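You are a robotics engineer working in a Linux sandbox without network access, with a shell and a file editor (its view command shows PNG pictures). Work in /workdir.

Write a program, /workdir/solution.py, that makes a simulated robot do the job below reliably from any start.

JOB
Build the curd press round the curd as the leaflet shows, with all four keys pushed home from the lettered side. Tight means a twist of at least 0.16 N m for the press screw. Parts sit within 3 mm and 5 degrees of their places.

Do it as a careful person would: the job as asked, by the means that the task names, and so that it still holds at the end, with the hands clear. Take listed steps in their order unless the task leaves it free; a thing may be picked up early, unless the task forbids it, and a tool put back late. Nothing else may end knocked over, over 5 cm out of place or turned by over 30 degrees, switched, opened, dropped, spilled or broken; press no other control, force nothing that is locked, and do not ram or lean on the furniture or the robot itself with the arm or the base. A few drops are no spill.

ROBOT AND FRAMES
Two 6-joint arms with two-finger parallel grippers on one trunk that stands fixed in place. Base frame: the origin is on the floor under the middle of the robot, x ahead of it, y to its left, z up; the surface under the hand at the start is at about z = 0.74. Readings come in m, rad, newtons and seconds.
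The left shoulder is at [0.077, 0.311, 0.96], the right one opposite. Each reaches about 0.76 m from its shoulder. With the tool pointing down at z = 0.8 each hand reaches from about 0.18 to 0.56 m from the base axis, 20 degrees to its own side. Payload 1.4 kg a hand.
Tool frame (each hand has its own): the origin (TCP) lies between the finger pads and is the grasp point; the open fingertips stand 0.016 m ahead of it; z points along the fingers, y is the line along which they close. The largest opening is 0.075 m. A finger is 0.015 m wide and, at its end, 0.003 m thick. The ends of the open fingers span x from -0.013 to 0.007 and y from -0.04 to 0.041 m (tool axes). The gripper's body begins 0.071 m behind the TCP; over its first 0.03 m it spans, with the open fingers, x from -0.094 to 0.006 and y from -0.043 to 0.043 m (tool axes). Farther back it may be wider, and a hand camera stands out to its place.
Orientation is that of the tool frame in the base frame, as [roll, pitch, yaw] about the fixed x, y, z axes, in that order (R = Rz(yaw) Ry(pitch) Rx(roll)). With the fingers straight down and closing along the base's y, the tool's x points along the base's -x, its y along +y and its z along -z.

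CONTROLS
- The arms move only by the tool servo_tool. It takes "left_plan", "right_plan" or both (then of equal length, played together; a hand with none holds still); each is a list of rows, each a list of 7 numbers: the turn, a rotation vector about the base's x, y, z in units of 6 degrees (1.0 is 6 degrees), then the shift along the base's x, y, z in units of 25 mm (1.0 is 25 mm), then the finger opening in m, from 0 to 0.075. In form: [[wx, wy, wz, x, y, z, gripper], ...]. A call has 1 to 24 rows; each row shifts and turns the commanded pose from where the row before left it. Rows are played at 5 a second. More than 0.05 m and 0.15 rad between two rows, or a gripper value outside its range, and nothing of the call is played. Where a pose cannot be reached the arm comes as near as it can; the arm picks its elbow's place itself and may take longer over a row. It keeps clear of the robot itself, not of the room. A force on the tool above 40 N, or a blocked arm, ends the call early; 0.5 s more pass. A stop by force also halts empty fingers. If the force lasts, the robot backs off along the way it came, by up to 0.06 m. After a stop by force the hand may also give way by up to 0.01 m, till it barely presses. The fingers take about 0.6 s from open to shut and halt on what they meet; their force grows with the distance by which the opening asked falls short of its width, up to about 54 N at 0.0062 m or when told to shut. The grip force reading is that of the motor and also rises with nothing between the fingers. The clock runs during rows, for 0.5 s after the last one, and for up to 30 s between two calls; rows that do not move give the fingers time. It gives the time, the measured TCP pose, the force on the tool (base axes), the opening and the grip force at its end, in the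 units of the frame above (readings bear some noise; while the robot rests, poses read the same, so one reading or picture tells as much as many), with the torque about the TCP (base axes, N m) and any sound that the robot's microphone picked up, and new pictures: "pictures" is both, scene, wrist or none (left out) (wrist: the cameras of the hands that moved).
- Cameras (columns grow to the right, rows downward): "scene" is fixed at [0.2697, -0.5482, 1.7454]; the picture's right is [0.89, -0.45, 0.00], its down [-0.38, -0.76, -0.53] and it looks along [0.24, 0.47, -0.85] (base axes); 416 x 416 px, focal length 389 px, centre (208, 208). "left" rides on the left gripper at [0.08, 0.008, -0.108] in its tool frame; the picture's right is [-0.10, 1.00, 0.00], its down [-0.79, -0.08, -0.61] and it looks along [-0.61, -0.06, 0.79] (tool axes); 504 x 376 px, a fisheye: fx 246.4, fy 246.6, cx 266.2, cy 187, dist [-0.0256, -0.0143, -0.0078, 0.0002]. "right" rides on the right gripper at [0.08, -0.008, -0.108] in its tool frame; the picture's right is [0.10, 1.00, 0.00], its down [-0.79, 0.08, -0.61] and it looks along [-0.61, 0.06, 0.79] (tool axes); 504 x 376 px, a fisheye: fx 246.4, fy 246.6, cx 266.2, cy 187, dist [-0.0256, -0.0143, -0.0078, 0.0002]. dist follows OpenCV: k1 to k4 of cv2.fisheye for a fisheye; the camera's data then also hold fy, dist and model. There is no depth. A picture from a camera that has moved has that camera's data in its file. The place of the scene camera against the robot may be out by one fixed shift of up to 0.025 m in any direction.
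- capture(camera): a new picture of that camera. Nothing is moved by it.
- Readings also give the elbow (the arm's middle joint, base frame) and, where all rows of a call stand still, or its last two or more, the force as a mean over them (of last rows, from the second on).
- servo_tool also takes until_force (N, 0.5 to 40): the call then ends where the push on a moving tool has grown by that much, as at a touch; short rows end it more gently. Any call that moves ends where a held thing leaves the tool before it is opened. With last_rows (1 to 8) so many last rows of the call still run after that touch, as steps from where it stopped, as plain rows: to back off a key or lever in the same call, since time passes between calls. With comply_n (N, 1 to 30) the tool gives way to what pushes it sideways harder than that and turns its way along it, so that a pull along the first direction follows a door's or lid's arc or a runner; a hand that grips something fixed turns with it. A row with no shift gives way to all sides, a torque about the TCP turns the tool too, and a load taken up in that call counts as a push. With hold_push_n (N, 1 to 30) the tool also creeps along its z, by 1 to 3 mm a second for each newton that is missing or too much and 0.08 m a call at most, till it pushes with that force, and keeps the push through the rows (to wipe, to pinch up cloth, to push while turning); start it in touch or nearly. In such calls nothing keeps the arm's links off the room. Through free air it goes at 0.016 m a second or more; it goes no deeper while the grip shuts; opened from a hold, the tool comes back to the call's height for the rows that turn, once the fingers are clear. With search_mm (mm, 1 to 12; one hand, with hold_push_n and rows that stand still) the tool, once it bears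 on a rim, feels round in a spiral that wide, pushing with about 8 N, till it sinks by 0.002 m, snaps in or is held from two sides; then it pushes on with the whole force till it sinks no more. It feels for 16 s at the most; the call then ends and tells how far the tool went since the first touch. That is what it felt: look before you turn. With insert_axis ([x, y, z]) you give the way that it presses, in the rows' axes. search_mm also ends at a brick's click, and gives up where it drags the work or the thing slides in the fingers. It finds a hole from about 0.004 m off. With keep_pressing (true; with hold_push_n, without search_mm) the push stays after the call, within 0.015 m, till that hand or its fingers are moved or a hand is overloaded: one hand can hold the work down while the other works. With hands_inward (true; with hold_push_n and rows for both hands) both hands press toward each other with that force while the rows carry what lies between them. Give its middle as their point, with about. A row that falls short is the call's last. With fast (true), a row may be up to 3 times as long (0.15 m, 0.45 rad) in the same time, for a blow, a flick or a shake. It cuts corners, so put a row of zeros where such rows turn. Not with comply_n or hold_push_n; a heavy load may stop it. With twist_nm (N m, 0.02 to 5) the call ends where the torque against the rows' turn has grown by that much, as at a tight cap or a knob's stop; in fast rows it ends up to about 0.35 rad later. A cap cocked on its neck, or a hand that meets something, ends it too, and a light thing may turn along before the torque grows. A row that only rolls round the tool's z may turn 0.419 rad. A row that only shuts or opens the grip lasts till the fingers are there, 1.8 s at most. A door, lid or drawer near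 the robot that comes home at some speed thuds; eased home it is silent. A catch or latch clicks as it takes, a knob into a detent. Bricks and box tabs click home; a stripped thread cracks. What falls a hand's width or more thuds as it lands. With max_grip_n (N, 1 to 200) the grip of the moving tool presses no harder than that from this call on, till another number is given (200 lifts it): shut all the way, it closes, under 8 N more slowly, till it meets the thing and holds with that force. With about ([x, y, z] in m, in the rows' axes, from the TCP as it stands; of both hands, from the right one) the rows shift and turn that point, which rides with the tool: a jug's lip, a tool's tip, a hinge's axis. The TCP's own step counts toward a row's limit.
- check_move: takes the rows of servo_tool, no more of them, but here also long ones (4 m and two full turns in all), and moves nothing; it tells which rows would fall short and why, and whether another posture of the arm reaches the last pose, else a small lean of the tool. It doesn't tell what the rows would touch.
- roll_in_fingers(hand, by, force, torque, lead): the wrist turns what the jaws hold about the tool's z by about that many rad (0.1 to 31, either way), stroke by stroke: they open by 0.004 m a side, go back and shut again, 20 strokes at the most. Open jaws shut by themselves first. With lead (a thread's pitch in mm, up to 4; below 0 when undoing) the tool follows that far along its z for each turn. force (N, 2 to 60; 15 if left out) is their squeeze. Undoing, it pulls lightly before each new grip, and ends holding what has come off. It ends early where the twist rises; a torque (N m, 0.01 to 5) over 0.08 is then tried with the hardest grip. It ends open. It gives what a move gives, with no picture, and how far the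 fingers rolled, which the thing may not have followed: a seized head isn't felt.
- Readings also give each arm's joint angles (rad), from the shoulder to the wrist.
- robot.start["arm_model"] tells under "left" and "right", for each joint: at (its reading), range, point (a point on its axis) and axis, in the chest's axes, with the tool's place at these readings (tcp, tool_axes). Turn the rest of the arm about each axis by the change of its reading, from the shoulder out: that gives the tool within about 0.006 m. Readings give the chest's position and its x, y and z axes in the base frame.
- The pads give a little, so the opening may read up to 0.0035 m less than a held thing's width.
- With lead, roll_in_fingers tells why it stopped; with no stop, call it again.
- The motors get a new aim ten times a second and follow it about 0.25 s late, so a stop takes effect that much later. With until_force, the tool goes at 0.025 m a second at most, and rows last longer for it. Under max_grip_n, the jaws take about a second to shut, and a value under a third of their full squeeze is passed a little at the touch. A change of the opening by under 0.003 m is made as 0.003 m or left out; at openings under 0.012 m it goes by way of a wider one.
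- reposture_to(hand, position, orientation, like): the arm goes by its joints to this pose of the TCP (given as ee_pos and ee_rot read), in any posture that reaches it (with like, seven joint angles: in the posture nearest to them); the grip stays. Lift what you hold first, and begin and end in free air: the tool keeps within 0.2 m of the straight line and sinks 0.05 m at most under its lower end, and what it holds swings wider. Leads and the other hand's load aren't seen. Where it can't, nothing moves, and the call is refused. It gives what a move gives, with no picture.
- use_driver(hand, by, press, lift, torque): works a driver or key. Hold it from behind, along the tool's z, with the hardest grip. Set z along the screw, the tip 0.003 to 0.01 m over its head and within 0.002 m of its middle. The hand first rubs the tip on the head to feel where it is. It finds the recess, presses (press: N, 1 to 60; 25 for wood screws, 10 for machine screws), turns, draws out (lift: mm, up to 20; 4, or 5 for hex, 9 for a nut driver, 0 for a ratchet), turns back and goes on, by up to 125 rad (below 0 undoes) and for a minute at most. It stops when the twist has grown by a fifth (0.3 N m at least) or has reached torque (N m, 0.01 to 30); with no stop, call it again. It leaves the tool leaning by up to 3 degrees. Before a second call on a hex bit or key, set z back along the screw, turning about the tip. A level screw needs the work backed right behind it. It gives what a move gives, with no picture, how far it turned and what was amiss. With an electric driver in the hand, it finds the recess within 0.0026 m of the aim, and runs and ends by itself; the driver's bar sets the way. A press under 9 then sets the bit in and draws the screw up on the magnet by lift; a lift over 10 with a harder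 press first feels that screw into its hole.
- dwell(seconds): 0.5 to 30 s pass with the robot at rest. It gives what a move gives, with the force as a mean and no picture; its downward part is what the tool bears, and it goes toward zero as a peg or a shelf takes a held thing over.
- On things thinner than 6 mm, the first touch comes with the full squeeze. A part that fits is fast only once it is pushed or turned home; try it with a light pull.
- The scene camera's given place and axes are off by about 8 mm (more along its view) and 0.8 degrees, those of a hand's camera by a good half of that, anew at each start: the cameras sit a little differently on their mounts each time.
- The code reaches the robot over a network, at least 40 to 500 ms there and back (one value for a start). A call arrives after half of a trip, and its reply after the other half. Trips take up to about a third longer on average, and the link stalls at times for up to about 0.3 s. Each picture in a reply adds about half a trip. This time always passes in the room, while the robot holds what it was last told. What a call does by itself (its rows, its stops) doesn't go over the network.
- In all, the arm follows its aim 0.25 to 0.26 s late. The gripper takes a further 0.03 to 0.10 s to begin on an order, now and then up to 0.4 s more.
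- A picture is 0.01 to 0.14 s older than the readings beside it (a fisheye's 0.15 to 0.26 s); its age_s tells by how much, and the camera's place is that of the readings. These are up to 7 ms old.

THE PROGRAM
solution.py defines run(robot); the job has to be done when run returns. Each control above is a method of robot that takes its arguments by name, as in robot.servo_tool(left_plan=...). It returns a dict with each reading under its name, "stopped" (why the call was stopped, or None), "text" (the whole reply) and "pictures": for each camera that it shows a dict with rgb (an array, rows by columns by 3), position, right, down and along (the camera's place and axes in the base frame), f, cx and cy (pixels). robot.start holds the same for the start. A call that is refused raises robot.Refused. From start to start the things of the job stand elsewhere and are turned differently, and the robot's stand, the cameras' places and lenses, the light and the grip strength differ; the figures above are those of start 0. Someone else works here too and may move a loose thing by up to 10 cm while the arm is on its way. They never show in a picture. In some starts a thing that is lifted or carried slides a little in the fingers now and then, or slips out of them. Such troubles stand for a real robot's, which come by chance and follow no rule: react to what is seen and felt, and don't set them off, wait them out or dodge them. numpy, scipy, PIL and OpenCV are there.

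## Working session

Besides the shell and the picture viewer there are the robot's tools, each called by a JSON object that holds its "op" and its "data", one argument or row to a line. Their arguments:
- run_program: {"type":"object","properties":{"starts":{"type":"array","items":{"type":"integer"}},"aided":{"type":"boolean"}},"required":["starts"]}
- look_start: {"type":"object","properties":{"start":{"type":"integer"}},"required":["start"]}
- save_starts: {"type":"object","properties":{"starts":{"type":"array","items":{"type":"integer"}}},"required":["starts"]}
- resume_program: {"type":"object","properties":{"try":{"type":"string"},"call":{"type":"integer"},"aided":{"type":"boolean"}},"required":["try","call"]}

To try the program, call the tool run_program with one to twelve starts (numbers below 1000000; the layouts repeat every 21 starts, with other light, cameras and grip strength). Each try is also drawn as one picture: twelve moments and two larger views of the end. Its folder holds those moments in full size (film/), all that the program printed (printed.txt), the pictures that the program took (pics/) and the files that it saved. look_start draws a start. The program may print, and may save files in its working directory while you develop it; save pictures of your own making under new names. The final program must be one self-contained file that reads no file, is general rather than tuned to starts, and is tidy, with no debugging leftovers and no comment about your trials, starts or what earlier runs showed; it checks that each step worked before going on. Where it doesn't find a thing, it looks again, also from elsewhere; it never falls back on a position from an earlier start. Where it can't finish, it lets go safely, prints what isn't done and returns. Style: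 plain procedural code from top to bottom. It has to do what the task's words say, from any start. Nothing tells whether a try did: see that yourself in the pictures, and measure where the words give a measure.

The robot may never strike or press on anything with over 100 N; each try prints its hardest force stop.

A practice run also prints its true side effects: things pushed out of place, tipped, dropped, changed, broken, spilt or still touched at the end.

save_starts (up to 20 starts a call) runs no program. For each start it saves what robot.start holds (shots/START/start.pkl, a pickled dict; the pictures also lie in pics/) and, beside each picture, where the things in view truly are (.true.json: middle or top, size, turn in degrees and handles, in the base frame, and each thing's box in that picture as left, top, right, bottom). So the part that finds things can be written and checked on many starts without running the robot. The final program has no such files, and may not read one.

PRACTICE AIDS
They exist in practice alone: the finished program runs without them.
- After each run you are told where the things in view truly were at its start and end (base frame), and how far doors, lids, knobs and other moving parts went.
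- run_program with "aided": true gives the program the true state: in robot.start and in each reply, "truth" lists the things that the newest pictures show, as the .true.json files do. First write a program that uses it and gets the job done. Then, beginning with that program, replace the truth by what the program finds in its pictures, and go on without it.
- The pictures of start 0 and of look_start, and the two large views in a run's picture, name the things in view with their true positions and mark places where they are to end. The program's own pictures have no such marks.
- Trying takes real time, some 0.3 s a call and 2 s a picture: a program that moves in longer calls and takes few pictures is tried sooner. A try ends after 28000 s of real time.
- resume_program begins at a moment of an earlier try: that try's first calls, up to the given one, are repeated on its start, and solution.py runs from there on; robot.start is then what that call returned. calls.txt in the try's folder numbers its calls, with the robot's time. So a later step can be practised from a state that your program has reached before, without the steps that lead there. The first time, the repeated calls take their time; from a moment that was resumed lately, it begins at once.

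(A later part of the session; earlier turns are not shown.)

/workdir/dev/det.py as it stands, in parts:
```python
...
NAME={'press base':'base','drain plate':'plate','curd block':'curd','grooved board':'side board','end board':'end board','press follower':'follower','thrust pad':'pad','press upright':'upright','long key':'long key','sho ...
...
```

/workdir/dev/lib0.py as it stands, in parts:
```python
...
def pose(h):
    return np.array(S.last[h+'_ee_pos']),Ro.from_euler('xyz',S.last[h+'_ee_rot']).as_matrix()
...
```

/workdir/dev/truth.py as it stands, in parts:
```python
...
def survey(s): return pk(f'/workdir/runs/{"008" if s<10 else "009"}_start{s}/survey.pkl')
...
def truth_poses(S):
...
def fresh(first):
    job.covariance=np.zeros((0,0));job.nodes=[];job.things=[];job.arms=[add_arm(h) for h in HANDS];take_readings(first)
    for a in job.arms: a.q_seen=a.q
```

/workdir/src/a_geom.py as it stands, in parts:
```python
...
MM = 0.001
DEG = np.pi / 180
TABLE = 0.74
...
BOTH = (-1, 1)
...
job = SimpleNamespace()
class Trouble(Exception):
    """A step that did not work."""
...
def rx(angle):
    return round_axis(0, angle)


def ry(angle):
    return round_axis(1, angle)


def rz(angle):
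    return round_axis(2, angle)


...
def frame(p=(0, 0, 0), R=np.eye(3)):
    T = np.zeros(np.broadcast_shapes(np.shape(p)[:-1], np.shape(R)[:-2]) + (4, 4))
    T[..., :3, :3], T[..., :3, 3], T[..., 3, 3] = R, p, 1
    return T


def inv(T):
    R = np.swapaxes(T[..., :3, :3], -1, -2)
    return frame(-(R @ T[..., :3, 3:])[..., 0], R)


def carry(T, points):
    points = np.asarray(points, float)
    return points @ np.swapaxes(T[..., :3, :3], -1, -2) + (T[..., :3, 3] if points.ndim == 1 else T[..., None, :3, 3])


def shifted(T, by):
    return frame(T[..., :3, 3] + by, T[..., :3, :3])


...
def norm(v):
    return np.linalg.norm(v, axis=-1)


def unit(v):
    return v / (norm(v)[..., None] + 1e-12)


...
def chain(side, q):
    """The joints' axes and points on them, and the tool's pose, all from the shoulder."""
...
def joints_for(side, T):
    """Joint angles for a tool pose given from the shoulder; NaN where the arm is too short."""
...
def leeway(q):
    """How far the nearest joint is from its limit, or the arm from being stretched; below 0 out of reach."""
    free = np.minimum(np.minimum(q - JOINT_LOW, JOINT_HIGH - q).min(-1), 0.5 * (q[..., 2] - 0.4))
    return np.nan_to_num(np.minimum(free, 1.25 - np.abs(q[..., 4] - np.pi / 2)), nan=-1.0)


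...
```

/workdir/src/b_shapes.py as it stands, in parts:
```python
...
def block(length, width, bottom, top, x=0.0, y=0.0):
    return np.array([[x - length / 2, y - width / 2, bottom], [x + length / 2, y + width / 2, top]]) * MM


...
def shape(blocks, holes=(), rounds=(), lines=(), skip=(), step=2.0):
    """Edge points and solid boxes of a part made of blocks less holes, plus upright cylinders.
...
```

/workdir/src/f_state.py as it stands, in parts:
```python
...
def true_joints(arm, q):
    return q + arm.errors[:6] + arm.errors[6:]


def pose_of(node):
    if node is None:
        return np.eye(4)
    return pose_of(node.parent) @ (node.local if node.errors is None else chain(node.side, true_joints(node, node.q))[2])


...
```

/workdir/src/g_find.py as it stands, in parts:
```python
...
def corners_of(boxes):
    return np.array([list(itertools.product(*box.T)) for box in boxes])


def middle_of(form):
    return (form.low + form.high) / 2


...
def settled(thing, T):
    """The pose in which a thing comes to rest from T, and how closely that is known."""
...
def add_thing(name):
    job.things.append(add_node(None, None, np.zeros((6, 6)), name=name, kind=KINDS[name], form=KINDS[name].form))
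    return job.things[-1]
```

View /workdir/tmp/det0.png

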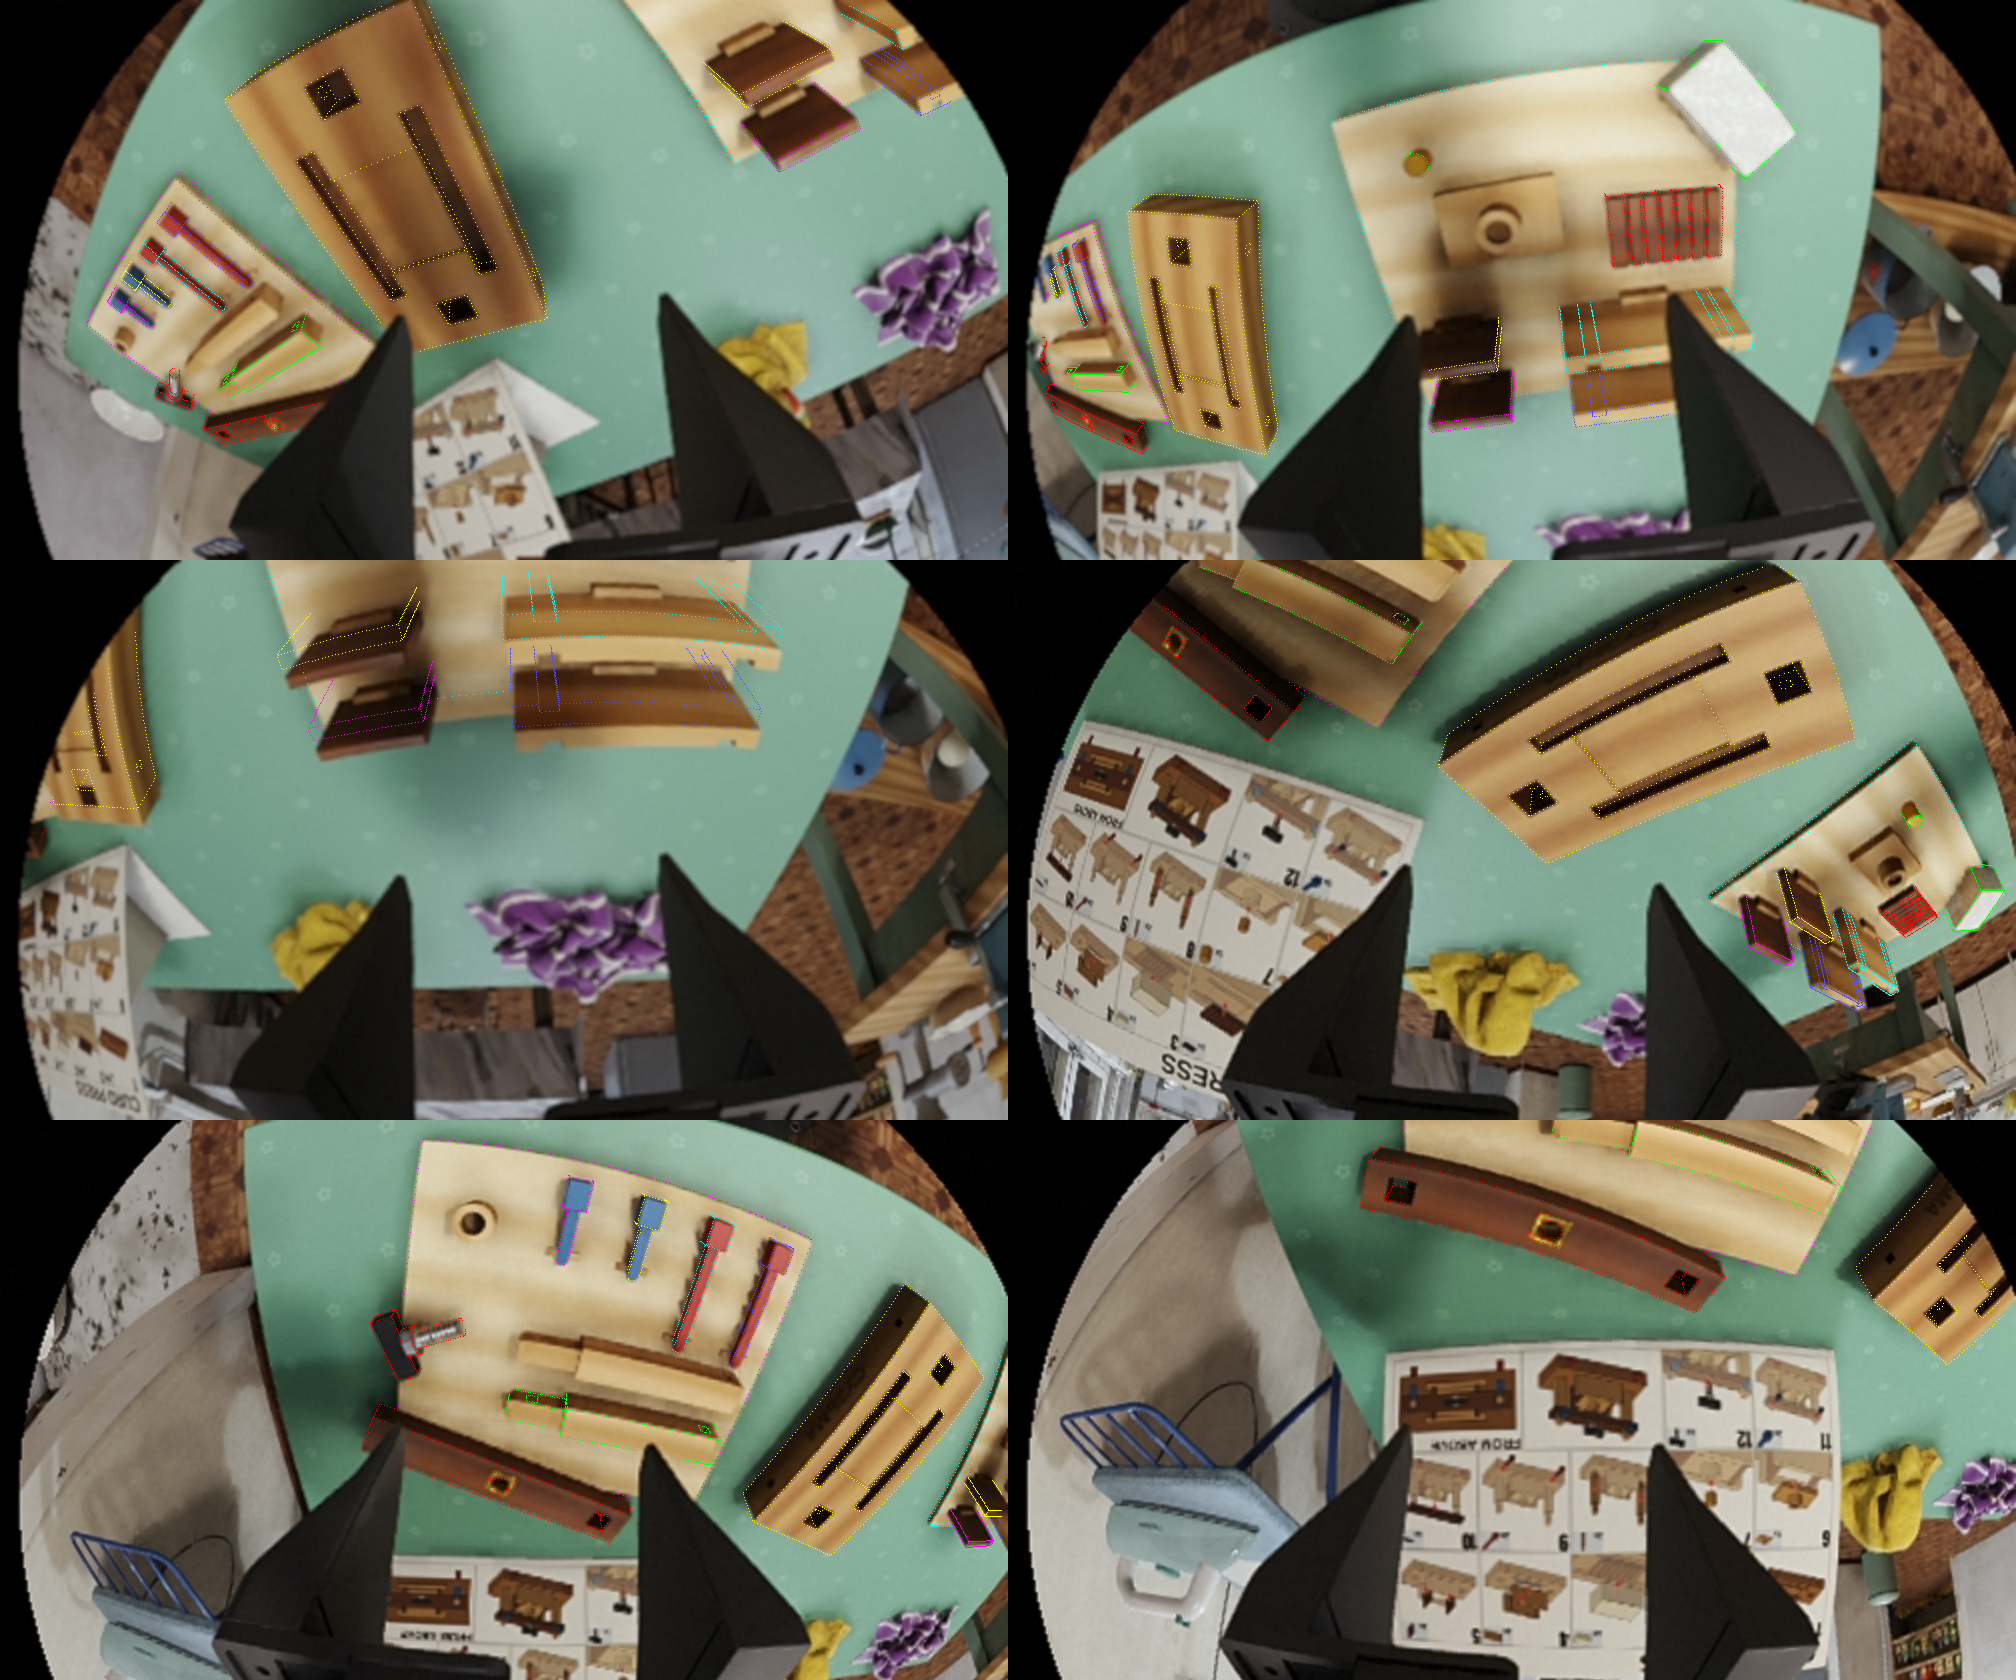

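View /workdir/runs/004_start0/film.png

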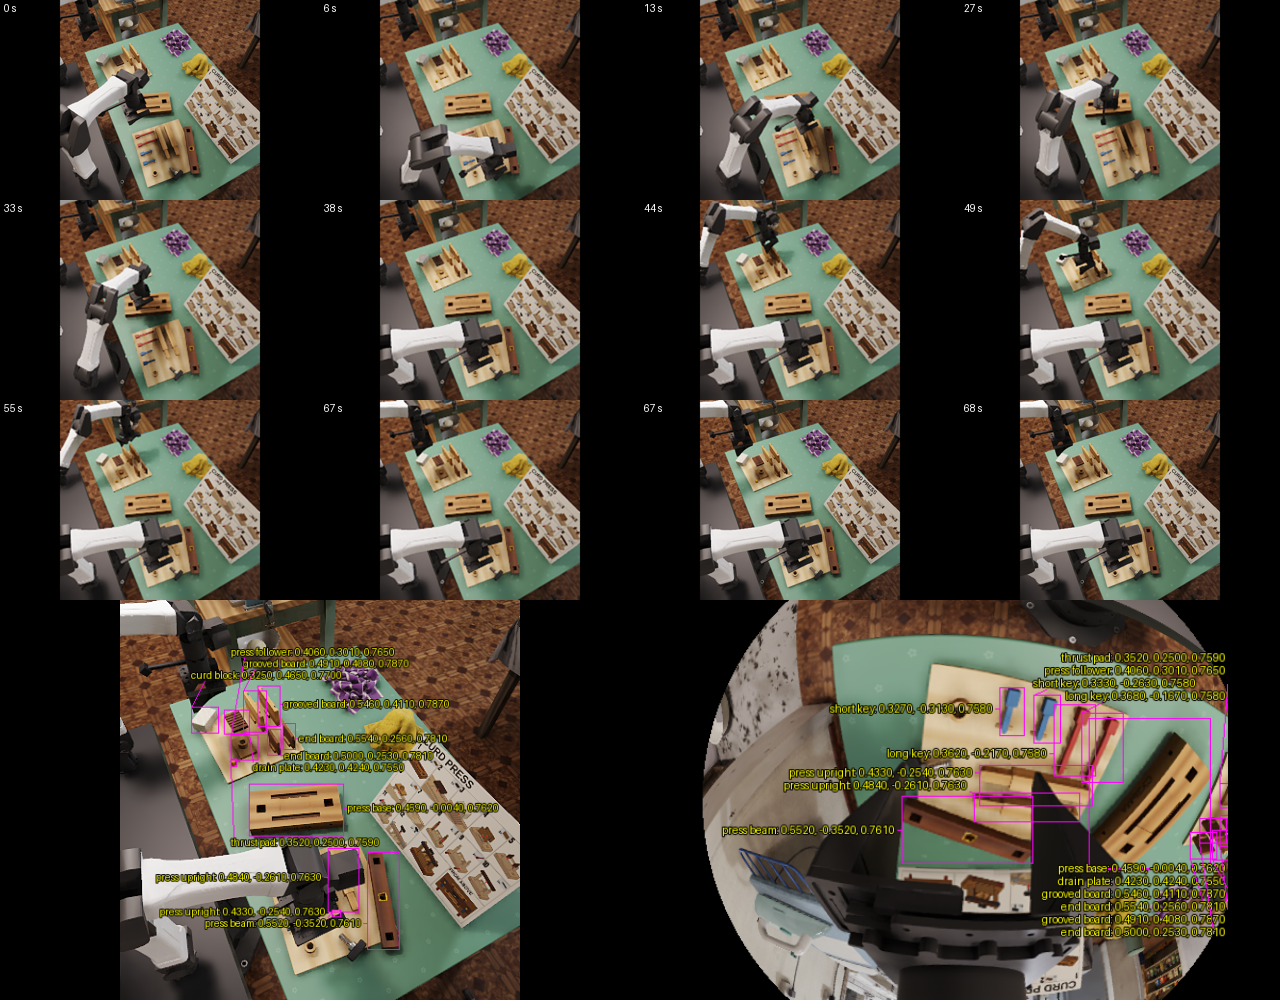

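```bash
cd /workdir; cat > src/h_room.py <<'E'


# ---------------------------------------------------------------- room to move

def solid(*blocks):
    return SimpleNamespace(boxes=np.array(blocks), low=np.min(blocks, (0, 1)), high=np.max(blocks, (0, 1)))


TRUNK = solid(block(280, 860, 800, 865, x=28), block(70, 70, 860, 1500, x=-30))
BEYOND_REACH = solid(block(400, 2000, 740, 1000, x=900))
LINK = solid(block(300, 80, -40, 75, x=125))


def gripper_solid(opening):
    reach = opening / MM / 2
    return solid(*[block(8 - back, thick, top, bottom, x=(8 + back) / 2, y=s * (reach + thick / 2)) for s in BOTH
                   for back, thick, top, bottom in ((-16, 4, 2, 16), (-30, 7, -14, 2), (-50, 15, -35, -14), (-78, 24, -60, -35))],
                 block(106, 100, -101, -60, x=-41), block(76, 76, -275, -101, x=-44), block(115, 40, -150, -100, x=48))


def gripper_balls(opening):
    """Balls, as x, y, z and radius in the tool's frame, that cover the gripper."""
    balls = [(x, s * (opening / MM / 2 + r), z, r) for s in BOTH
             for z, back, r in ((14.5, -8, 1.5), (8, -13, 2), (0, -20, 2.6), (-10, -28, 3.6), (-22, -38, 6), (-36, -54, 10), (-50, -70, 14))
             for x in np.linspace(back + r, 9 - r, 4)]
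    balls += [(x, y, -76, 20) for x in (-78, -53, -28, -3) for y in (-34, 0, 34)]
    balls += [(-44, 0, -110, 48), (-44, 0, -160, 48), (87, 0, -117, 30), (55, 0, -128, 18), (25, 0, -135, 18)]
    return np.array(balls) * MM


def posture(arm, T):
    """The joint readings at which the tool truly is at T."""
    return joints_for(arm.side, inv(pose_of(arm.parent)) @ T) - true_joints(arm, 0)


def tool_at(arm, q):
    return pose_of(arm.parent) @ chain(arm.side, true_joints(arm, q))[2]


def arm_solids(arm, q, opening):
    axes, points, T = chain(arm.side, true_joints(arm, q))
    shoulder = pose_of(arm.parent)
    links = [(unit(b - a), a) for a, b in zip(points[1:3], points[2:4])]
    return [(gripper_solid(opening), shoulder @ T)] + [
        (LINK, shoulder @ frame(start, np.column_stack([way, axes[1], np.cross(way, axes[1])]))) for way, start in links]


def other_arm(arm):
    return job.arms[arm is job.arms[0]]


def obstacles(arm, but=(), with_other=True):
    """The shapes and poses of all that an arm has to keep clear of."""
    other = other_arm(arm)
    things = [(t.form, pose_of(t)) for t in job.things if t.local is not None and t is not arm.held and t not in but]
    return things + [(TRUNK, np.eye(4)), (BEYOND_REACH, np.eye(4))] + arm_solids(other, other.q, other.width) * with_other


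def box_distance(points, low, high):
    beyond = np.maximum(low.astype(np.float32) - points, points - high.astype(np.float32))
    outside = np.maximum(beyond, 0)
    return np.sqrt(np.einsum("ij,ij->i", outside, outside)) + np.minimum(np.maximum(np.maximum(beyond[:, 0], beyond[:, 1]), beyond[:, 2]), 0)


def clearance(centres, radii, solids, far=30 * MM):
    """For each set of balls, the least distance to the table and the solids, up to far."""
    flat = centres.reshape(-1, 3).astype(np.float32)
    radii = np.broadcast_to(radii, centres.shape[:-1]).ravel().astype(np.float32)
    room = np.minimum(flat[:, 2] - TABLE - radii, far)
    for form, T in solids:
        corners = carry(T, corners_of([np.array([form.low, form.high])])[0])
        near = np.arange(len(flat))
        for axis in (2, 1, 0):
            near = near[np.abs(flat[near, axis] - corners[:, axis].mean()) < np.ptp(corners[:, axis]) / 2 + radii[near] + far]
        local = carry(inv(T), flat[near]).astype(np.float32)
        for box in form.boxes if len(near) else ():
            room[near] = np.minimum(room[near], box_distance(local, *box) - radii[near])
    return room.reshape(centres.shape[:-1]).min(-1, initial=far)


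def arm_room(arm, q, opening, solids, load=()):
    """The clearance of an arm at each of the postures q; load are points that ride with the tool."""
    _, points, T = chain(arm.side, true_joints(arm, q))
    balls = np.vstack([gripper_balls(opening), np.pad(np.reshape(load, (-1, 3)), ((0, 0), (0, 1)))])
    links = [points[..., 2, :] + share * (points[..., 3, :] - points[..., 2, :]) for share in (0, 0.25, 0.5, 0.75, 1)]
    centres = np.concatenate([carry(T, balls[:, :3]), np.stack(links, -2)], -2)
    return clearance(carry(pose_of(arm.parent), centres), np.r_[balls[:, 3], [55 * MM] * 5], solids)


def load_of(arm):
    if arm.held is None:
        return ()
    return carry(arm.held.local, arm.held.form.points[::max(1, len(arm.held.form.points) // 150)])


def route(arm, goal, opening):
    """Postures that lead clear of everything to the posture goal; the way is raised at the shoulder as far as needed."""
    solids, load = obstacles(arm), load_of(arm)
    rooms = arm_room(arm, np.array([arm.q, goal]), opening, solids, load)
    ends = tool_at(arm, np.array([arm.q, goal]))[:, :3, 3]
    raisings = [np.array([0, -up, fold, 0, 0, 0]) for up, fold in
                ((0, 0), (0.1, 0), (0.2, 0), (0.35, 0), (0.5, 0), (0.7, 0), (0.3, 0.25), (0.6, 0.5), (0, -0.2), (0.15, -0.35))]
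    best = -1.0, None
    for first, last in sorted(itertools.product(raisings, raisings), key=lambda pair: norm(pair[0]) ** 2 + norm(pair[1]) ** 2):
        stops = [arm.q, arm.q + first, goal + last, goal]
        path = np.vstack([np.linspace(a, b, 2 + int(np.abs(b - a) @ [25, 25, 20, 10, 10, 8])) for a, b in zip(stops, stops[1:])])
        if leeway(path).min() < min(0.03, leeway(arm.q), leeway(goal)) - 1e-6:
            continue
        away = norm(tool_at(arm, path)[:, None, :3, 3] - ends)
        need = np.minimum(20 * MM, (rooms - 1 * MM + 0.15 * away).min(1))
        spare = (arm_room(arm, path, opening, solids, load) - need).min()
        if spare > best[0]:
            best = spare, path
        if spare >= 0:
            break
    if best[0] < -8 * MM:
        raise Trouble(f"the {arm.name} arm finds no free way")
    return best[1]
E
cat > src/i_grasp.py <<'E'


# ---------------------------------------------------------------- choosing a grasp

PAD_POINT = 10 * MM


def pinches(points, axis, width, leans=range(-180, 180, 6), skews=(0,), cost=0.0):
    """Tool poses in a part's frame that close along axis at the points (x, y, z in mm, and a cost), at many leans."""
    axis = unit(np.array(axis, float))
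    down = unit(np.cross(axis, X)) if abs(axis[2]) > 0.9 else -Z
    grasps = []
    for point, flip, lean, skew in itertools.product(points, BOTH, leans, skews):
        R = np.column_stack([np.cross(flip * axis, down), flip * axis, down]) @ ry(lean * DEG)
        tools = [frame(np.array(point[:3]) * MM, axes) @ frame(-PAD_POINT * Z) for axes in (R @ rx(skew * DEG), R)]
        grasps.append((*tools, width * MM, cost + point[3] + abs(skew) / 12))
    return grasps


def grasp_table(grasps):
    tool, gripped, width, cost = map(np.array, zip(*grasps))
    return SimpleNamespace(tool=tool, gripped=gripped, width=width, cost=cost)


def round_about(count):
    return [rz(a) @ Y for a in np.arange(count) * np.pi / count]


UP_TO_50 = range(-48, 49, 6)
SKEWS = (0, -10, 10, -20, 20)
GRASPS = {name: grasp_table(grasps) for name, grasps in {
    "base": pinches([(x, 0, -4, abs(x) / 15) for x in (0, -12, 12)], Y, 60.4, UP_TO_50, (0, -8, 8)),
    "plate": pinches([(x, 0, z, abs(x) / 40 + (z - 10) / 8) for x in (0, -15, 15, -30, 30) for z in (10, 12, 14)], Y, 57, UP_TO_50, SKEWS),
    "curd": pinches([(x, 0, z, abs(x) / 12 + (z - 20) / 20) for x in (0, -8, 8) for z in (20, 28)], Y, 54, UP_TO_50, SKEWS),
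    "side board": pinches([(x, 0, z, abs(x) / 40 + (z - 68) / 8) for x in (0, -20, 20) for z in (68, 70, 72)], Y, 14, UP_TO_50, SKEWS),
    "end board": pinches([(0, y, z, abs(y) / 20 + (z - 56) / 8) for y in (0, -10, 10) for z in (56, 58, 60)], X, 10, UP_TO_50, SKEWS),
    "follower": [g for axis in round_about(12) for g in pinches([(0, 0, 22, 0), (0, 0, 26, 0.3)], axis, 32, UP_TO_50)],
    "pad": [g for axis in round_about(12) for g in pinches([(0, 0, z, (z - 15) / 6) for z in (15, 17, 19)], axis, 18, range(-72, 73, 6))],
    "upright": pinches([(0, 0, z, abs(z - 100) / 100) for z in (70, 85, 100, 115)], Y, 26, range(-90, 91, 5)),
    "long key": pinches([(0, y, z, abs(y + 11) / 12 + abs(z) / 8) for y in (-11, -15, -18) for z in (0, 2)], X, 16),
    "short key": pinches([(0, y, z, abs(y + 11) / 12 + abs(z) / 8) for y in (-11, -15, -18) for z in (0, 2)], X, 16),
    "beam": pinches([(x, 0, 11, abs(x) / 40) for x in (0, -20, 20, -40, 40)], Y, 40, UP_TO_50, SKEWS),
    "screw": pinches([(0, 0, 56, 0)], Y, 13, UP_TO_50) + pinches([(0, 0, 55, 0)], X, 55.5, range(-78, 79, 6), cost=0.2)
}.items()}


def opening_for(width, play=14 * MM):
    return min(width + play, 0.075)


def rate_poses(arm, T, width, solids, rated):
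    """Lower the marks in rated by how cramped the arm is with the tool at T; minus infinity where it cannot be there."""
    q = posture(arm, T)
    free = leeway(q)
    marks = np.where((free > 0.03) & np.isfinite(rated), -4 * np.maximum(0.2 - free, 0), -np.inf)
    for size in np.unique(width):
        some = np.flatnonzero(np.isfinite(marks) & (width == size))
        room = arm_room(arm, q[some], opening_for(size), solids)
        marks[some] = np.where(room > 0.5 * MM, np.minimum(marks[some], -np.maximum(1 - room / (5 * MM), 0) ** 2), -np.inf)
    return np.minimum(rated, marks)


def rate_visit(arm, T, width, solids, rated):
    """Rate tool poses that the open hand has to get to or leave; also gives the best way out of each."""
    rated = rate_poses(arm, T, width, solids, rated)
    ways = np.array([unit(-T[:, :3, 2] * (1 - share) + Z * share) for share in (0, 0.5, 1)])
    marks = np.array([rated - 0.02 * i for i in range(len(ways))])
    for (i, way), distance in itertools.product(enumerate(ways), (15 * MM, 45 * MM)):
        marks[i] = rate_poses(arm, shifted(T, way * distance), width, solids, marks[i])
    return marks.max(0), ways[marks.argmax(0), np.arange(len(T))]


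def plan_move(arm, thing, seats):
    """The best grasp that takes a thing from where it lies to one of the seats, each its pose, way in and depth."""
    table, here = GRASPS[thing.name], pose_of(thing)
    around = obstacles(arm, [thing], with_other=False)
    tools = here @ table.tool
    at_pick = rate_poses(arm, shifted(here @ table.gripped, 25 * MM * Z), table.width, [], np.where(tools[:, 2, 2] < -0.3, 0.0, -np.inf))
    at_pick, ways_in = rate_visit(arm, tools, table.width, around + [(thing.form, here)] * 0, at_pick)
    best = None
    for seat in seats:
        placed = seat.pose @ table.gripped
        marks = np.where(np.isfinite(at_pick), 0.0, -np.inf)
        for back in (seat.depth / 2, seat.depth + 15 * MM):
            marks = rate_poses(arm, shifted(placed, -seat.way * back), table.width, around, marks)
        marks, ways_out = rate_visit(arm, placed, table.width, around, marks)
        marks = marks + at_pick - table.cost - 0.3 * (2 + tools[:, 2, 2] + placed[:, 2, 2])
        i = marks.argmax()
        if np.isfinite(marks[i]) and (best is None or marks[i] > best.mark):
            best = SimpleNamespace(mark=marks[i], seat=seat, tool=table.tool[i], gripped=table.gripped[i], width=table.width[i],
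                                   way_in=ways_in[i], way_out=ways_out[i], index=i)
    return best
E
cat > dev/study.py <<'E'
exec(open('/workdir/dev/det.py').read().split('def detect_all')[0])
def world(s):
    S=survey(s);fresh(S[0]);job.trays=[];by={}
    for n,T,tilt in truth_poses(S):
        t=add_thing(NAME[n]);t.local=T;t.tilt=tilt;by.setdefault(t.name,[]).append(t)
        if 'tray' in t.name: job.trays.append(t)
    for t in job.things:
        if t.name in('curd','plate','follower','beam') and t.tilt>2: t.local=settled(t,t.local)[0]
        if 'key' in t.name: t.local=frame(carry(t.local,middle_of(t.form)),job.trays[1].local[:3,:3]@rz(-np.pi/2))@frame(-middle_of(t.form))
    return by
def seat(B,p,R,way,depth): return SimpleNamespace(pose=B@frame(np.array(p)*MM,R),way=B[:3,:3]@way,depth=depth*MM)
H2=[rz(0),rz(np.pi)];H4=[rz(k*np.pi/2) for k in range(4)];K4=[ry(k*np.pi/2) for k in range(4)]
def steps(by,far):
    o=lambda n:sorted(by[n],key=lambda t:t.local[0,3])
    L=[(0,by['plate'][0],[((0,0,-3),R) for R in H2],-Z,3),(0,by['curd'][0],[((0,0,8),R) for R in H2],-Z,5)]
    L+=[(0,o('side board')[0],[((0,-37.4,-12),H2[0])],-Z,12),(0,o('side board')[1],[((0,37.4,-12),H2[1])],-Z,12)]
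    L+=[(0,t,[((50*s*far,0,0),R) for R in H2],-Z,62) for t,s in zip(o('end board'),(1,-1))]
    L+=[(0,by['follower'][0],[((0,0,48),R) for R in H2],-Z,14)]
    L+=[(1,t,[((100*s*far,0,-32),R) for R in H2],-Z,32) for t,s in zip(o('upright'),(1,-1))]
    L+=[(1,t,[((100*s*far,-65,-18.7),R) for R in K4],Y,88) for t,s in zip(o('long key'),(1,-1))]
    L+=[(1,by['beam'][0],[((0,0,100.5),R) for R in H2],-Z,46)]
    L+=[(1,t,[((100*s*far,-20,127.5),R) for R in K4],Y,31) for t,s in zip(o('short key'),(1,-1))]
    return L
def trial(s,x,y,yaw,only=None,verbose=False):
    by=world(s);B=frame([x,y,.785],rz(yaw*DEG));by['base'][0].local=B;out=[]
    for k,t,places,way,depth in steps(by,1 if np.cos(yaw*DEG)>0 else -1):
        seats=[seat(B,p,R,way,depth) for p,R in places]
        if only is None or t.name in only:
            P=plan_move(job.arms[k],t,seats)
            out.append(t.name[:2]+(' X' if P is None else f' {P.mark:.1f}'))
            if verbose and P:
                T0=t.local@P.tool;T1=P.seat.pose@P.gripped
                print(t.name,round(P.mark,2),'pt',np.round(carry(P.gripped,PAD_POINT*Z)/MM),'lean',round(np.arccos(-T0[2,2])/DEG),round(np.arccos(-T1[2,2])/DEG),'camlow',T0[2,0]<0,T1[2,0]<0,posture(job.arms[k],T0).round(2),posture(job.arms[k],T1).round(2))
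        t.local=seats[0].pose
    return out
if __name__=='__main__':
    t0=time.time();print(trial(0,.39,-.04,0,verbose=True),time.time()-t0)
E
python3 dev/study.py
```

```text
plate -2.14 pt [ 0.  0. 14.] lean 10 0 camlow False False [-0.23  0.54  2.07  0.37  1.54 -1.75] [0.74 1.11 0.84 1.2  1.56 0.74]
curd -0.0 pt [ 0.  0. 20.] lean 6 6 camlow True True [-0.57  0.5   2.07  0.49  1.59  0.16] [0.76 0.97 1.01 1.08 1.63 0.76]
side board -0.51 pt [ 0.  0. 70.] lean 12 12 camlow True True [-0.23  0.79  1.33  1.07  1.36 -1.75] [0.84 1.01 0.82 1.18 1.71 0.83]
side board -0.63 pt [ 0.  0. 72.] lean 18 18 camlow True True [-0.2   1.01  0.91  1.18  1.88  1.42] [0.76 0.66 1.45 0.81 1.77 0.74]
end board -0.66 pt [ 0.  0. 60.] lean 24 24 camlow True True [ 0.04  0.76  1.43  0.93  1.15 -1.47] [ 0.68  0.87  1.1   0.91  1.24 -0.84]
end board -0.44 pt [ 0.  0. 58.] lean 6 6 camlow True True [0.04 1.03 0.95 1.19 1.67 1.66] [ 0.92  0.79  1.22  1.05  1.49 -0.65]
follower -0.0 pt [ 0.  0. 22.] lean 6 6 camlow False False [ 0.07  0.76  1.65  0.85  1.61 -0.4 ] [0.67 0.82 1.17 1.15 1.46 1.72]
upright -0.49 pt [  0.   0. 115.] lean 40 50 camlow False True [-0.34  0.88  1.8   0.66  0.89  1.29] [0.68 0.5  1.83 0.07 2.06 0.48]
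beam -0.1 pt [ 0.  0. 11.] lean 12 12 camlow True True [-0.09  1.07  1.04  0.98  1.37 -1.27] [0.65 0.58 1.36 1.04 1.69 0.65]
short key -0.36 pt [  0. -11.   2.] lean 0 0 camlow False False [0.12 0.45 2.23 0.48 1.56 0.24] [ 0.87  0.35  1.64  1.16  1.56 -0.7 ]
['pl -2.1', 'cu -0.0', 'si -0.5', 'si -0.6', 'en -0.7', 'en -0.4', 'fo -0.0', 'up -0.5', 'up X', 'lo X', 'lo X', 'be -0.1', 'sh X', 'sh -0.4'] 4.153102874755859
```

```bash
cd /workdir; python3 - <<'E'
import re
s=open('src/i_grasp.py').read()
s=s.replace('''pinches([(0, y, z, abs(y + 11) / 12 + abs(z) / 8) for y in (-11, -15, -18) for z in (0, 2)], X, 16),
    "short key": pinches([(0, y, z, abs(y + 11) / 12 + abs(z) / 8) for y in (-11, -15, -18) for z in (0, 2)], X, 16),''','''pinches(KEY_HEAD, X, 16, range(-78, 79, 6)),
    "short key": pinches(KEY_HEAD, X, 16, range(-78, 79, 6)),''')
s=s.replace('GRASPS = {','KEY_HEAD = [(0, y, z, abs(y + 11) / 20 + (z - 2) / 10) for y in (-11, -15, -19) for z in (2, 4, 6)]\nGRASPS = {')
open('src/i_grasp.py','w').write(s)
E
cat > dev/x2.py <<'E'
exec(open('/workdir/dev/study.py').read().split("if __name__")[0])
for x,y in ((.39,-.04),(.42,-.06),(.37,0.02)):
  for yaw in (-75,-60,-45,-30,-15,0,15,30):
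    print(x,y,yaw,' '.join(trial(0,x,y,yaw)),flush=True)
E
python3 dev/x2.py
```

```text
0.39 -0.04 -75 pl -2.3 cu -0.0 si -0.4 si -0.6 en -0.6 en -0.4 fo -0.0 up -0.3 up X lo X lo X be -0.0 sh -0.2 sh -0.3
0.39 -0.04 -60 pl -2.4 cu -0.0 si -0.4 si -0.6 en X en -0.3 fo -0.0 up -0.7 up X lo X lo X be -0.3 sh -0.2 sh -0.3
0.39 -0.04 -45 pl -2.4 cu -0.0 si -0.4 si -0.6 en X en -0.3 fo -0.0 up -0.5 up X lo X lo X be -0.4 sh -0.4 sh -0.2
0.39 -0.04 -30 pl -2.4 cu -0.0 si -0.5 si -0.6 en X en -0.3 fo -0.0 up -0.5 up X lo X lo X be -0.1 sh -1.0 sh -0.2
0.39 -0.04 -15 pl -2.3 cu -0.0 si -0.5 si -0.6 en -0.6 en -0.4 fo -0.0 up -0.5 up X lo X lo X be -0.1 sh X sh -0.2
0.39 -0.04 0 pl -2.1 cu -0.0 si -0.5 si -0.6 en -0.7 en -0.4 fo -0.0 up -0.5 up X lo X lo X be -0.1 sh X sh -0.1
0.39 -0.04 15 pl -1.9 cu -0.0 si -0.4 si -0.6 en -0.6 en -0.5 fo -0.0 up -0.5 up X lo X lo X be -0.1 sh X sh -0.1
0.39 -0.04 30 pl -1.9 cu -0.0 si -0.6 si -0.4 en -0.6 en -0.5 fo -0.0 up -0.5 up X lo X lo X be -0.1 sh X sh -0.1
0.42 -0.06 -75 pl X cu -0.0 si -0.5 si -0.7 en -1.1 en -0.5 fo -0.0 up -0.3 up X lo X lo X be -0.1 sh -0.2 sh -0.3
0.42 -0.06 -60 pl X cu -0.0 si -0.5 si -0.6 en X en -0.4 fo -0.0 up -0.5 up X lo X lo X be -0.6 sh -0.3 sh -0.3
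0.42 -0.06 -45 pl X cu -0.0 si -0.6 si -0.6 en X en -0.4 fo -0.0 up -0.5 up -0.9 lo X lo X be -0.3 sh -0.7 sh -0.2
0.42 -0.06 -30 pl X cu -0.0 si -0.6 si -0.6 en X en -0.4 fo -0.0 up -0.5 up -0.3 lo X lo X be -0.1 sh X sh -0.2
0.42 -0.06 -15 pl X cu -0.0 si -0.7 si -0.6 en -1.1 en -0.5 fo -0.0 up -0.5 up -0.3 lo X lo X be -0.2 sh X sh -0.2
0.42 -0.06 0 pl X cu -0.0 si -0.8 si -0.6 en -0.9 en -0.5 fo -0.0 up -0.5 up X lo X lo X be -0.1 sh X sh -0.1
0.42 -0.06 15 pl -2.6 cu -0.0 si -0.6 si -0.6 en -0.8 en -0.6 fo -0.0 up -0.5 up X lo X lo X be -0.1 sh X sh -0.1
0.42 -0.06 30 pl -2.0 cu -0.0 si X si -0.4 en -0.7 en -0.6 fo -0.0 up -0.5 up -0.5 lo X lo X be -0.1 sh X sh -0.1
0.37 0.02 -75 pl -1.9 cu -0.0 si -0.3 si -0.6 en -0.5 en -0.3 fo -0.0 up -0.2 up X lo X lo X be -0.2 sh -0.2 sh X
0.37 0.02 -60 pl -1.9 cu -0.0 si -0.3 si -0.6 en -0.4 en -0.3 fo -0.0 up -0.5 up X lo X lo X be -0.3 sh -0.2 sh -0.3
0.37 0.02 -45 pl -1.9 cu -0.0 si -0.3 si -0.6 en -0.5 en -0.3 fo -0.0 up -0.5 up X lo X lo X be -1.8 sh -0.5 sh -0.3
0.37 0.02 -30 pl -1.9 cu -0.0 si -0.3 si -0.6 en -0.4 en -0.3 fo -0.0 up -0.5 up X lo X lo X be -0.3 sh X sh -0.2
0.37 0.02 -15 pl -1.9 cu -0.0 si -0.4 si -0.6 en -0.4 en -0.3 fo -0.0 up -0.5 up X lo X lo X be -0.2 sh X sh -0.2
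0.37 0.02 0 pl -1.9 cu -0.0 si -0.4 si -0.6 en -0.5 en -0.3 fo -0.0 up -0.5 up X lo X lo X be -0.2 sh X sh -0.2
0.37 0.02 15 pl -1.9 cu -0.0 si -0.3 si -0.6 en -0.4 en -0.3 fo -0.0 up -0.5 up X lo X lo X be -0.2 sh X sh -0.1
0.37 0.02 30 pl -1.9 cu -0.0 si -0.3 si -0.4 en -0.4 en -0.4 fo -0.0 up -0.5 up X lo X lo X be -0.1 sh X sh -0.1
```

```bash
cd /workdir; cat > dev/x3.py <<'E'
exec(open('/workdir/dev/study.py').read().split("if __name__")[0])
_rp=rate_poses
def rate_poses(arm,T,width,solids,rated):
    r=_rp(arm,T,width,solids,rated)
    print(f'{np.isfinite(rated).sum()}>{(np.isfinite(rated)&(leeway(posture(arm,T))>.03)).sum()}>{np.isfinite(r).sum()}',end=' ')
    return r
for only in (['long key'],['upright'],['plate']):
    print(trial(0,.39,-.04,-30,only))
by=world(0)
for t in by['long key']+by['upright']+by['short key']: print(t.local[:3].round(3))
E
python3 dev/x3.py
```

```text
450>153>153 153>153>89 89>89>89 89>81>81 89>89>89 89>81>81 89>89>89 89>89>89 89>72>13 13>13>13 13>13>0 0>0>0 0>0>0 0>0>0 0>0>0 0>0>0 0>0>0 89>0>0 0>0>0 0>0>0 0>0>0 0>0>0 0>0>0 0>0>0 0>0>0 0>0>0 89>0>0 0>0>0 0>0>0 0>0>0 0>0>0 0>0>0 0>0>0 0>0>0 0>0>0 89>0>0 0>0>0 0>0>0 0>0>0 0>0>0 0>0>0 0>0>0 0>0>0 0>0>0 450>180>162 162>162>69 69>69>66 66>66>66 69>69>66 66>66>66 69>69>69 69>69>69 69>69>3 3>3>0 0>0>0 0>0>0 0>0>0 0>0>0 0>0>0 0>0>0 0>0>0 69>0>0 0>0>0 0>0>0 0>0>0 0>0>0 0>0>0 0>0>0 0>0>0 0>0>0 69>0>0 0>0>0 0>0>0 0>0>0 0>0>0 0>0>0 0>0>0 0>0>0 0>0>0 69>0>0 0>0>0 0>0>0 0>0>0 0>0>0 0>0>0 0>0>0 0>0>0 0>0>0 ['lo X', 'lo X']
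120>117>104 104>104>57 57>57>57 57>57>57 57>57>57 57>57>57 57>57>57 57>57>57 57>0>0 0>0>0 0>0>0 0>0>0 0>0>0 0>0>0 0>0>0 0>0>0 0>0>0 57>33>3 3>3>3 3>3>1 1>1>1 1>1>1 1>1>1 1>1>1 1>1>1 1>1>1 120>118>104 104>104>72 72>72>72 72>72>72 72>72>72 72>72>72 72>72>72 72>72>72 72>6>1 1>0>0 0>0>0 0>0>0 0>0>0 0>0>0 0>0>0 0>0>0 0>0>0 72>33>2 2>2>2 2>2>0 0>0>0 0>0>0 0>0>0 0>0>0 0>0>0 0>0>0 ['up -0.5', 'up X']
2550>2270>2270 2270>2156>15 15>15>15 15>15>15 15>15>15 15>15>15 15>15>15 15>15>15 15>4>4 4>4>4 4>4>4 4>4>4 4>2>2 4>4>4 4>2>2 4>4>4 4>3>3 15>4>4 4>4>4 4>4>4 4>4>4 4>2>2 4>4>4 4>2>2 4>4>4 4>3>3 ['pl -2.4']
[[-0.122  0.993  0.     0.335]
 [-0.993 -0.122  0.    -0.163]
 [ 0.     0.     1.     0.758]]
[[-0.122  0.993  0.     0.329]
 [-0.993 -0.122  0.    -0.213]
 [ 0.     0.     1.     0.758]]
[[ 0.    -0.993 -0.122  0.495]
 [ 0.     0.122 -0.993 -0.173]
 [ 1.     0.     0.     0.763]]
[[ 0.    -0.993 -0.122  0.444]
 [ 0.     0.122 -0.993 -0.166]
 [ 1.     0.     0.     0.763]]
[[-0.122  0.993  0.     0.323]
 [-0.993 -0.122  0.    -0.262]
 [ 0.     0.     1.     0.758]]
[[-0.122  0.993  0.     0.317]
 [-0.993 -0.122  0.    -0.312]
 [ 0.     0.     1.     0.758]]
```

```bash
cd /workdir; cat >> dev/study.py <<'E'
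def why(arm,T,opening,but=()):
    q=posture(arm,T)
    if leeway(q)<0: return f'IK{leeway(q):.2f} {q.round(1)}'
    _,points,U=chain(arm.side,true_joints(arm,q));balls=gripper_balls(opening)
    links=[points[2]+s*(points[3]-points[2]) for s in (0,.25,.5,.75,1)]
    C=carry(pose_of(arm.parent),np.vstack([carry(U,balls[:,:3]),links]));r=np.r_[balls[:,3],[.055]*5]
    names=['table']+[t.name for t in job.things if t.local is not None and t not in but]+['trunk','far']
    R=np.array([clearance(C[:,None],r[:,None],[])]+[clearance(C[:,None],r[:,None],[o]) for o in obstacles(arm,but,False)])
    k,i=np.unravel_index(R.argmin(),R.shape)
    return f'lw{leeway(q):.2f} {R.min()/MM:.1f} {names[k]} {(balls[i]/MM).round() if i<len(balls) else "link"}'
E
cat > dev/x3.py <<'E'
exec(open('/workdir/dev/study.py').read())
by=world(0);arm=job.arms[1]
B=frame([.39,-.04,.785],rz(-30*DEG));by['base'][0].local=B
for t,s in zip(by['upright'],(1,-1)): t.local=B@frame([.1*s,0,-.032])
for s in (1,-1):
  for lean in (20,30,40,50):
    G=pinches([(0,-15,4,0)],X,16,[-lean,lean])
    for g in G:
        if g[0][1,2]>0 and g[0][1,0]<0: print(s,lean,why(arm,B@frame([.1*s,-.065,-.0187])@g[0],.03))
for t,s in zip(by['upright'],(1,-1)): t.local=None
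for s in (1,-1):
  for lean in (30,40,50,60,70):
    G=pinches([(0,0,115,0)],Y,26,[-lean,lean])
    for g in G:
        if g[0][0,2]>0 and g[0][2,0]<0: print('up',s,lean,why(arm,B@frame([.1*s,0,-.032])@g[0],.04),why(arm,B@frame([.1*s,0,.015])@g[0],.04))
E
sed -i "s/^if __name__=='__main__':/if 0:/" dev/study.py; python3 dev/x3.py
```

```text
1 20 lw0.74 -0.4 base [-17.  18.   0.   3.]
1 30 lw0.82 3.0 base [-17. -18.   0.   3.]
1 40 lw0.75 5.6 base [ -6. -16.  14.   2.]
1 50 lw0.60 1.5 short key [  87.    0. -117.   30.]
-1 20 lw0.72 -0.4 base [-17.  18.   0.   3.]
-1 30 lw0.53 -4.0 trunk [  87.    0. -117.   30.]
-1 40 lw0.35 -8.7 trunk [  87.    0. -117.   30.]
-1 50 lw0.20 -6.1 trunk [  87.    0. -117.   30.]
up 1 30 lw0.51 30.0 table [ -6. -22.  14.   2.] lw0.44 30.0 table [ -6. -22.  14.   2.]
up 1 40 lw0.58 30.0 table [ -6. -22.  14.   2.] lw0.51 30.0 table [ -6. -22.  14.   2.]
up 1 50 lw0.46 30.0 table [ -6. -22.  14.   2.] lw0.46 30.0 table [ -6. -22.  14.   2.]
up 1 60 lw0.29 30.0 table [ -6. -22.  14.   2.] lw0.29 30.0 table [ -6. -22.  14.   2.]
up 1 70 lw0.12 14.7 base [  87.    0. -117.   30.] lw0.12 30.0 table [ -6. -22.  14.   2.]
up -1 30 lw0.51 30.0 table [ -6. -22.  14.   2.] lw0.34 30.0 table [ -6. -22.  14.   2.]
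up -1 40 lw0.41 14.9 trunk [  87.    0. -117.   30.] lw0.32 30.0 table [ -6. -22.  14.   2.]
up -1 50 lw0.29 -11.8 trunk [  87.    0. -117.   30.] lw0.26 30.0 table [ -6. -22.  14.   2.]
up -1 60 lw0.13 -27.5 trunk [  87.    0. -117.   30.] lw0.13 8.2 trunk [  87.    0. -117.   30.]
up -1 70 IK-0.11 [1.3 0.8 1.4 1.4 2.7 2.2] IK-0.11 [1.3 0.7 1.4 1.6 2.7 2.2]
```

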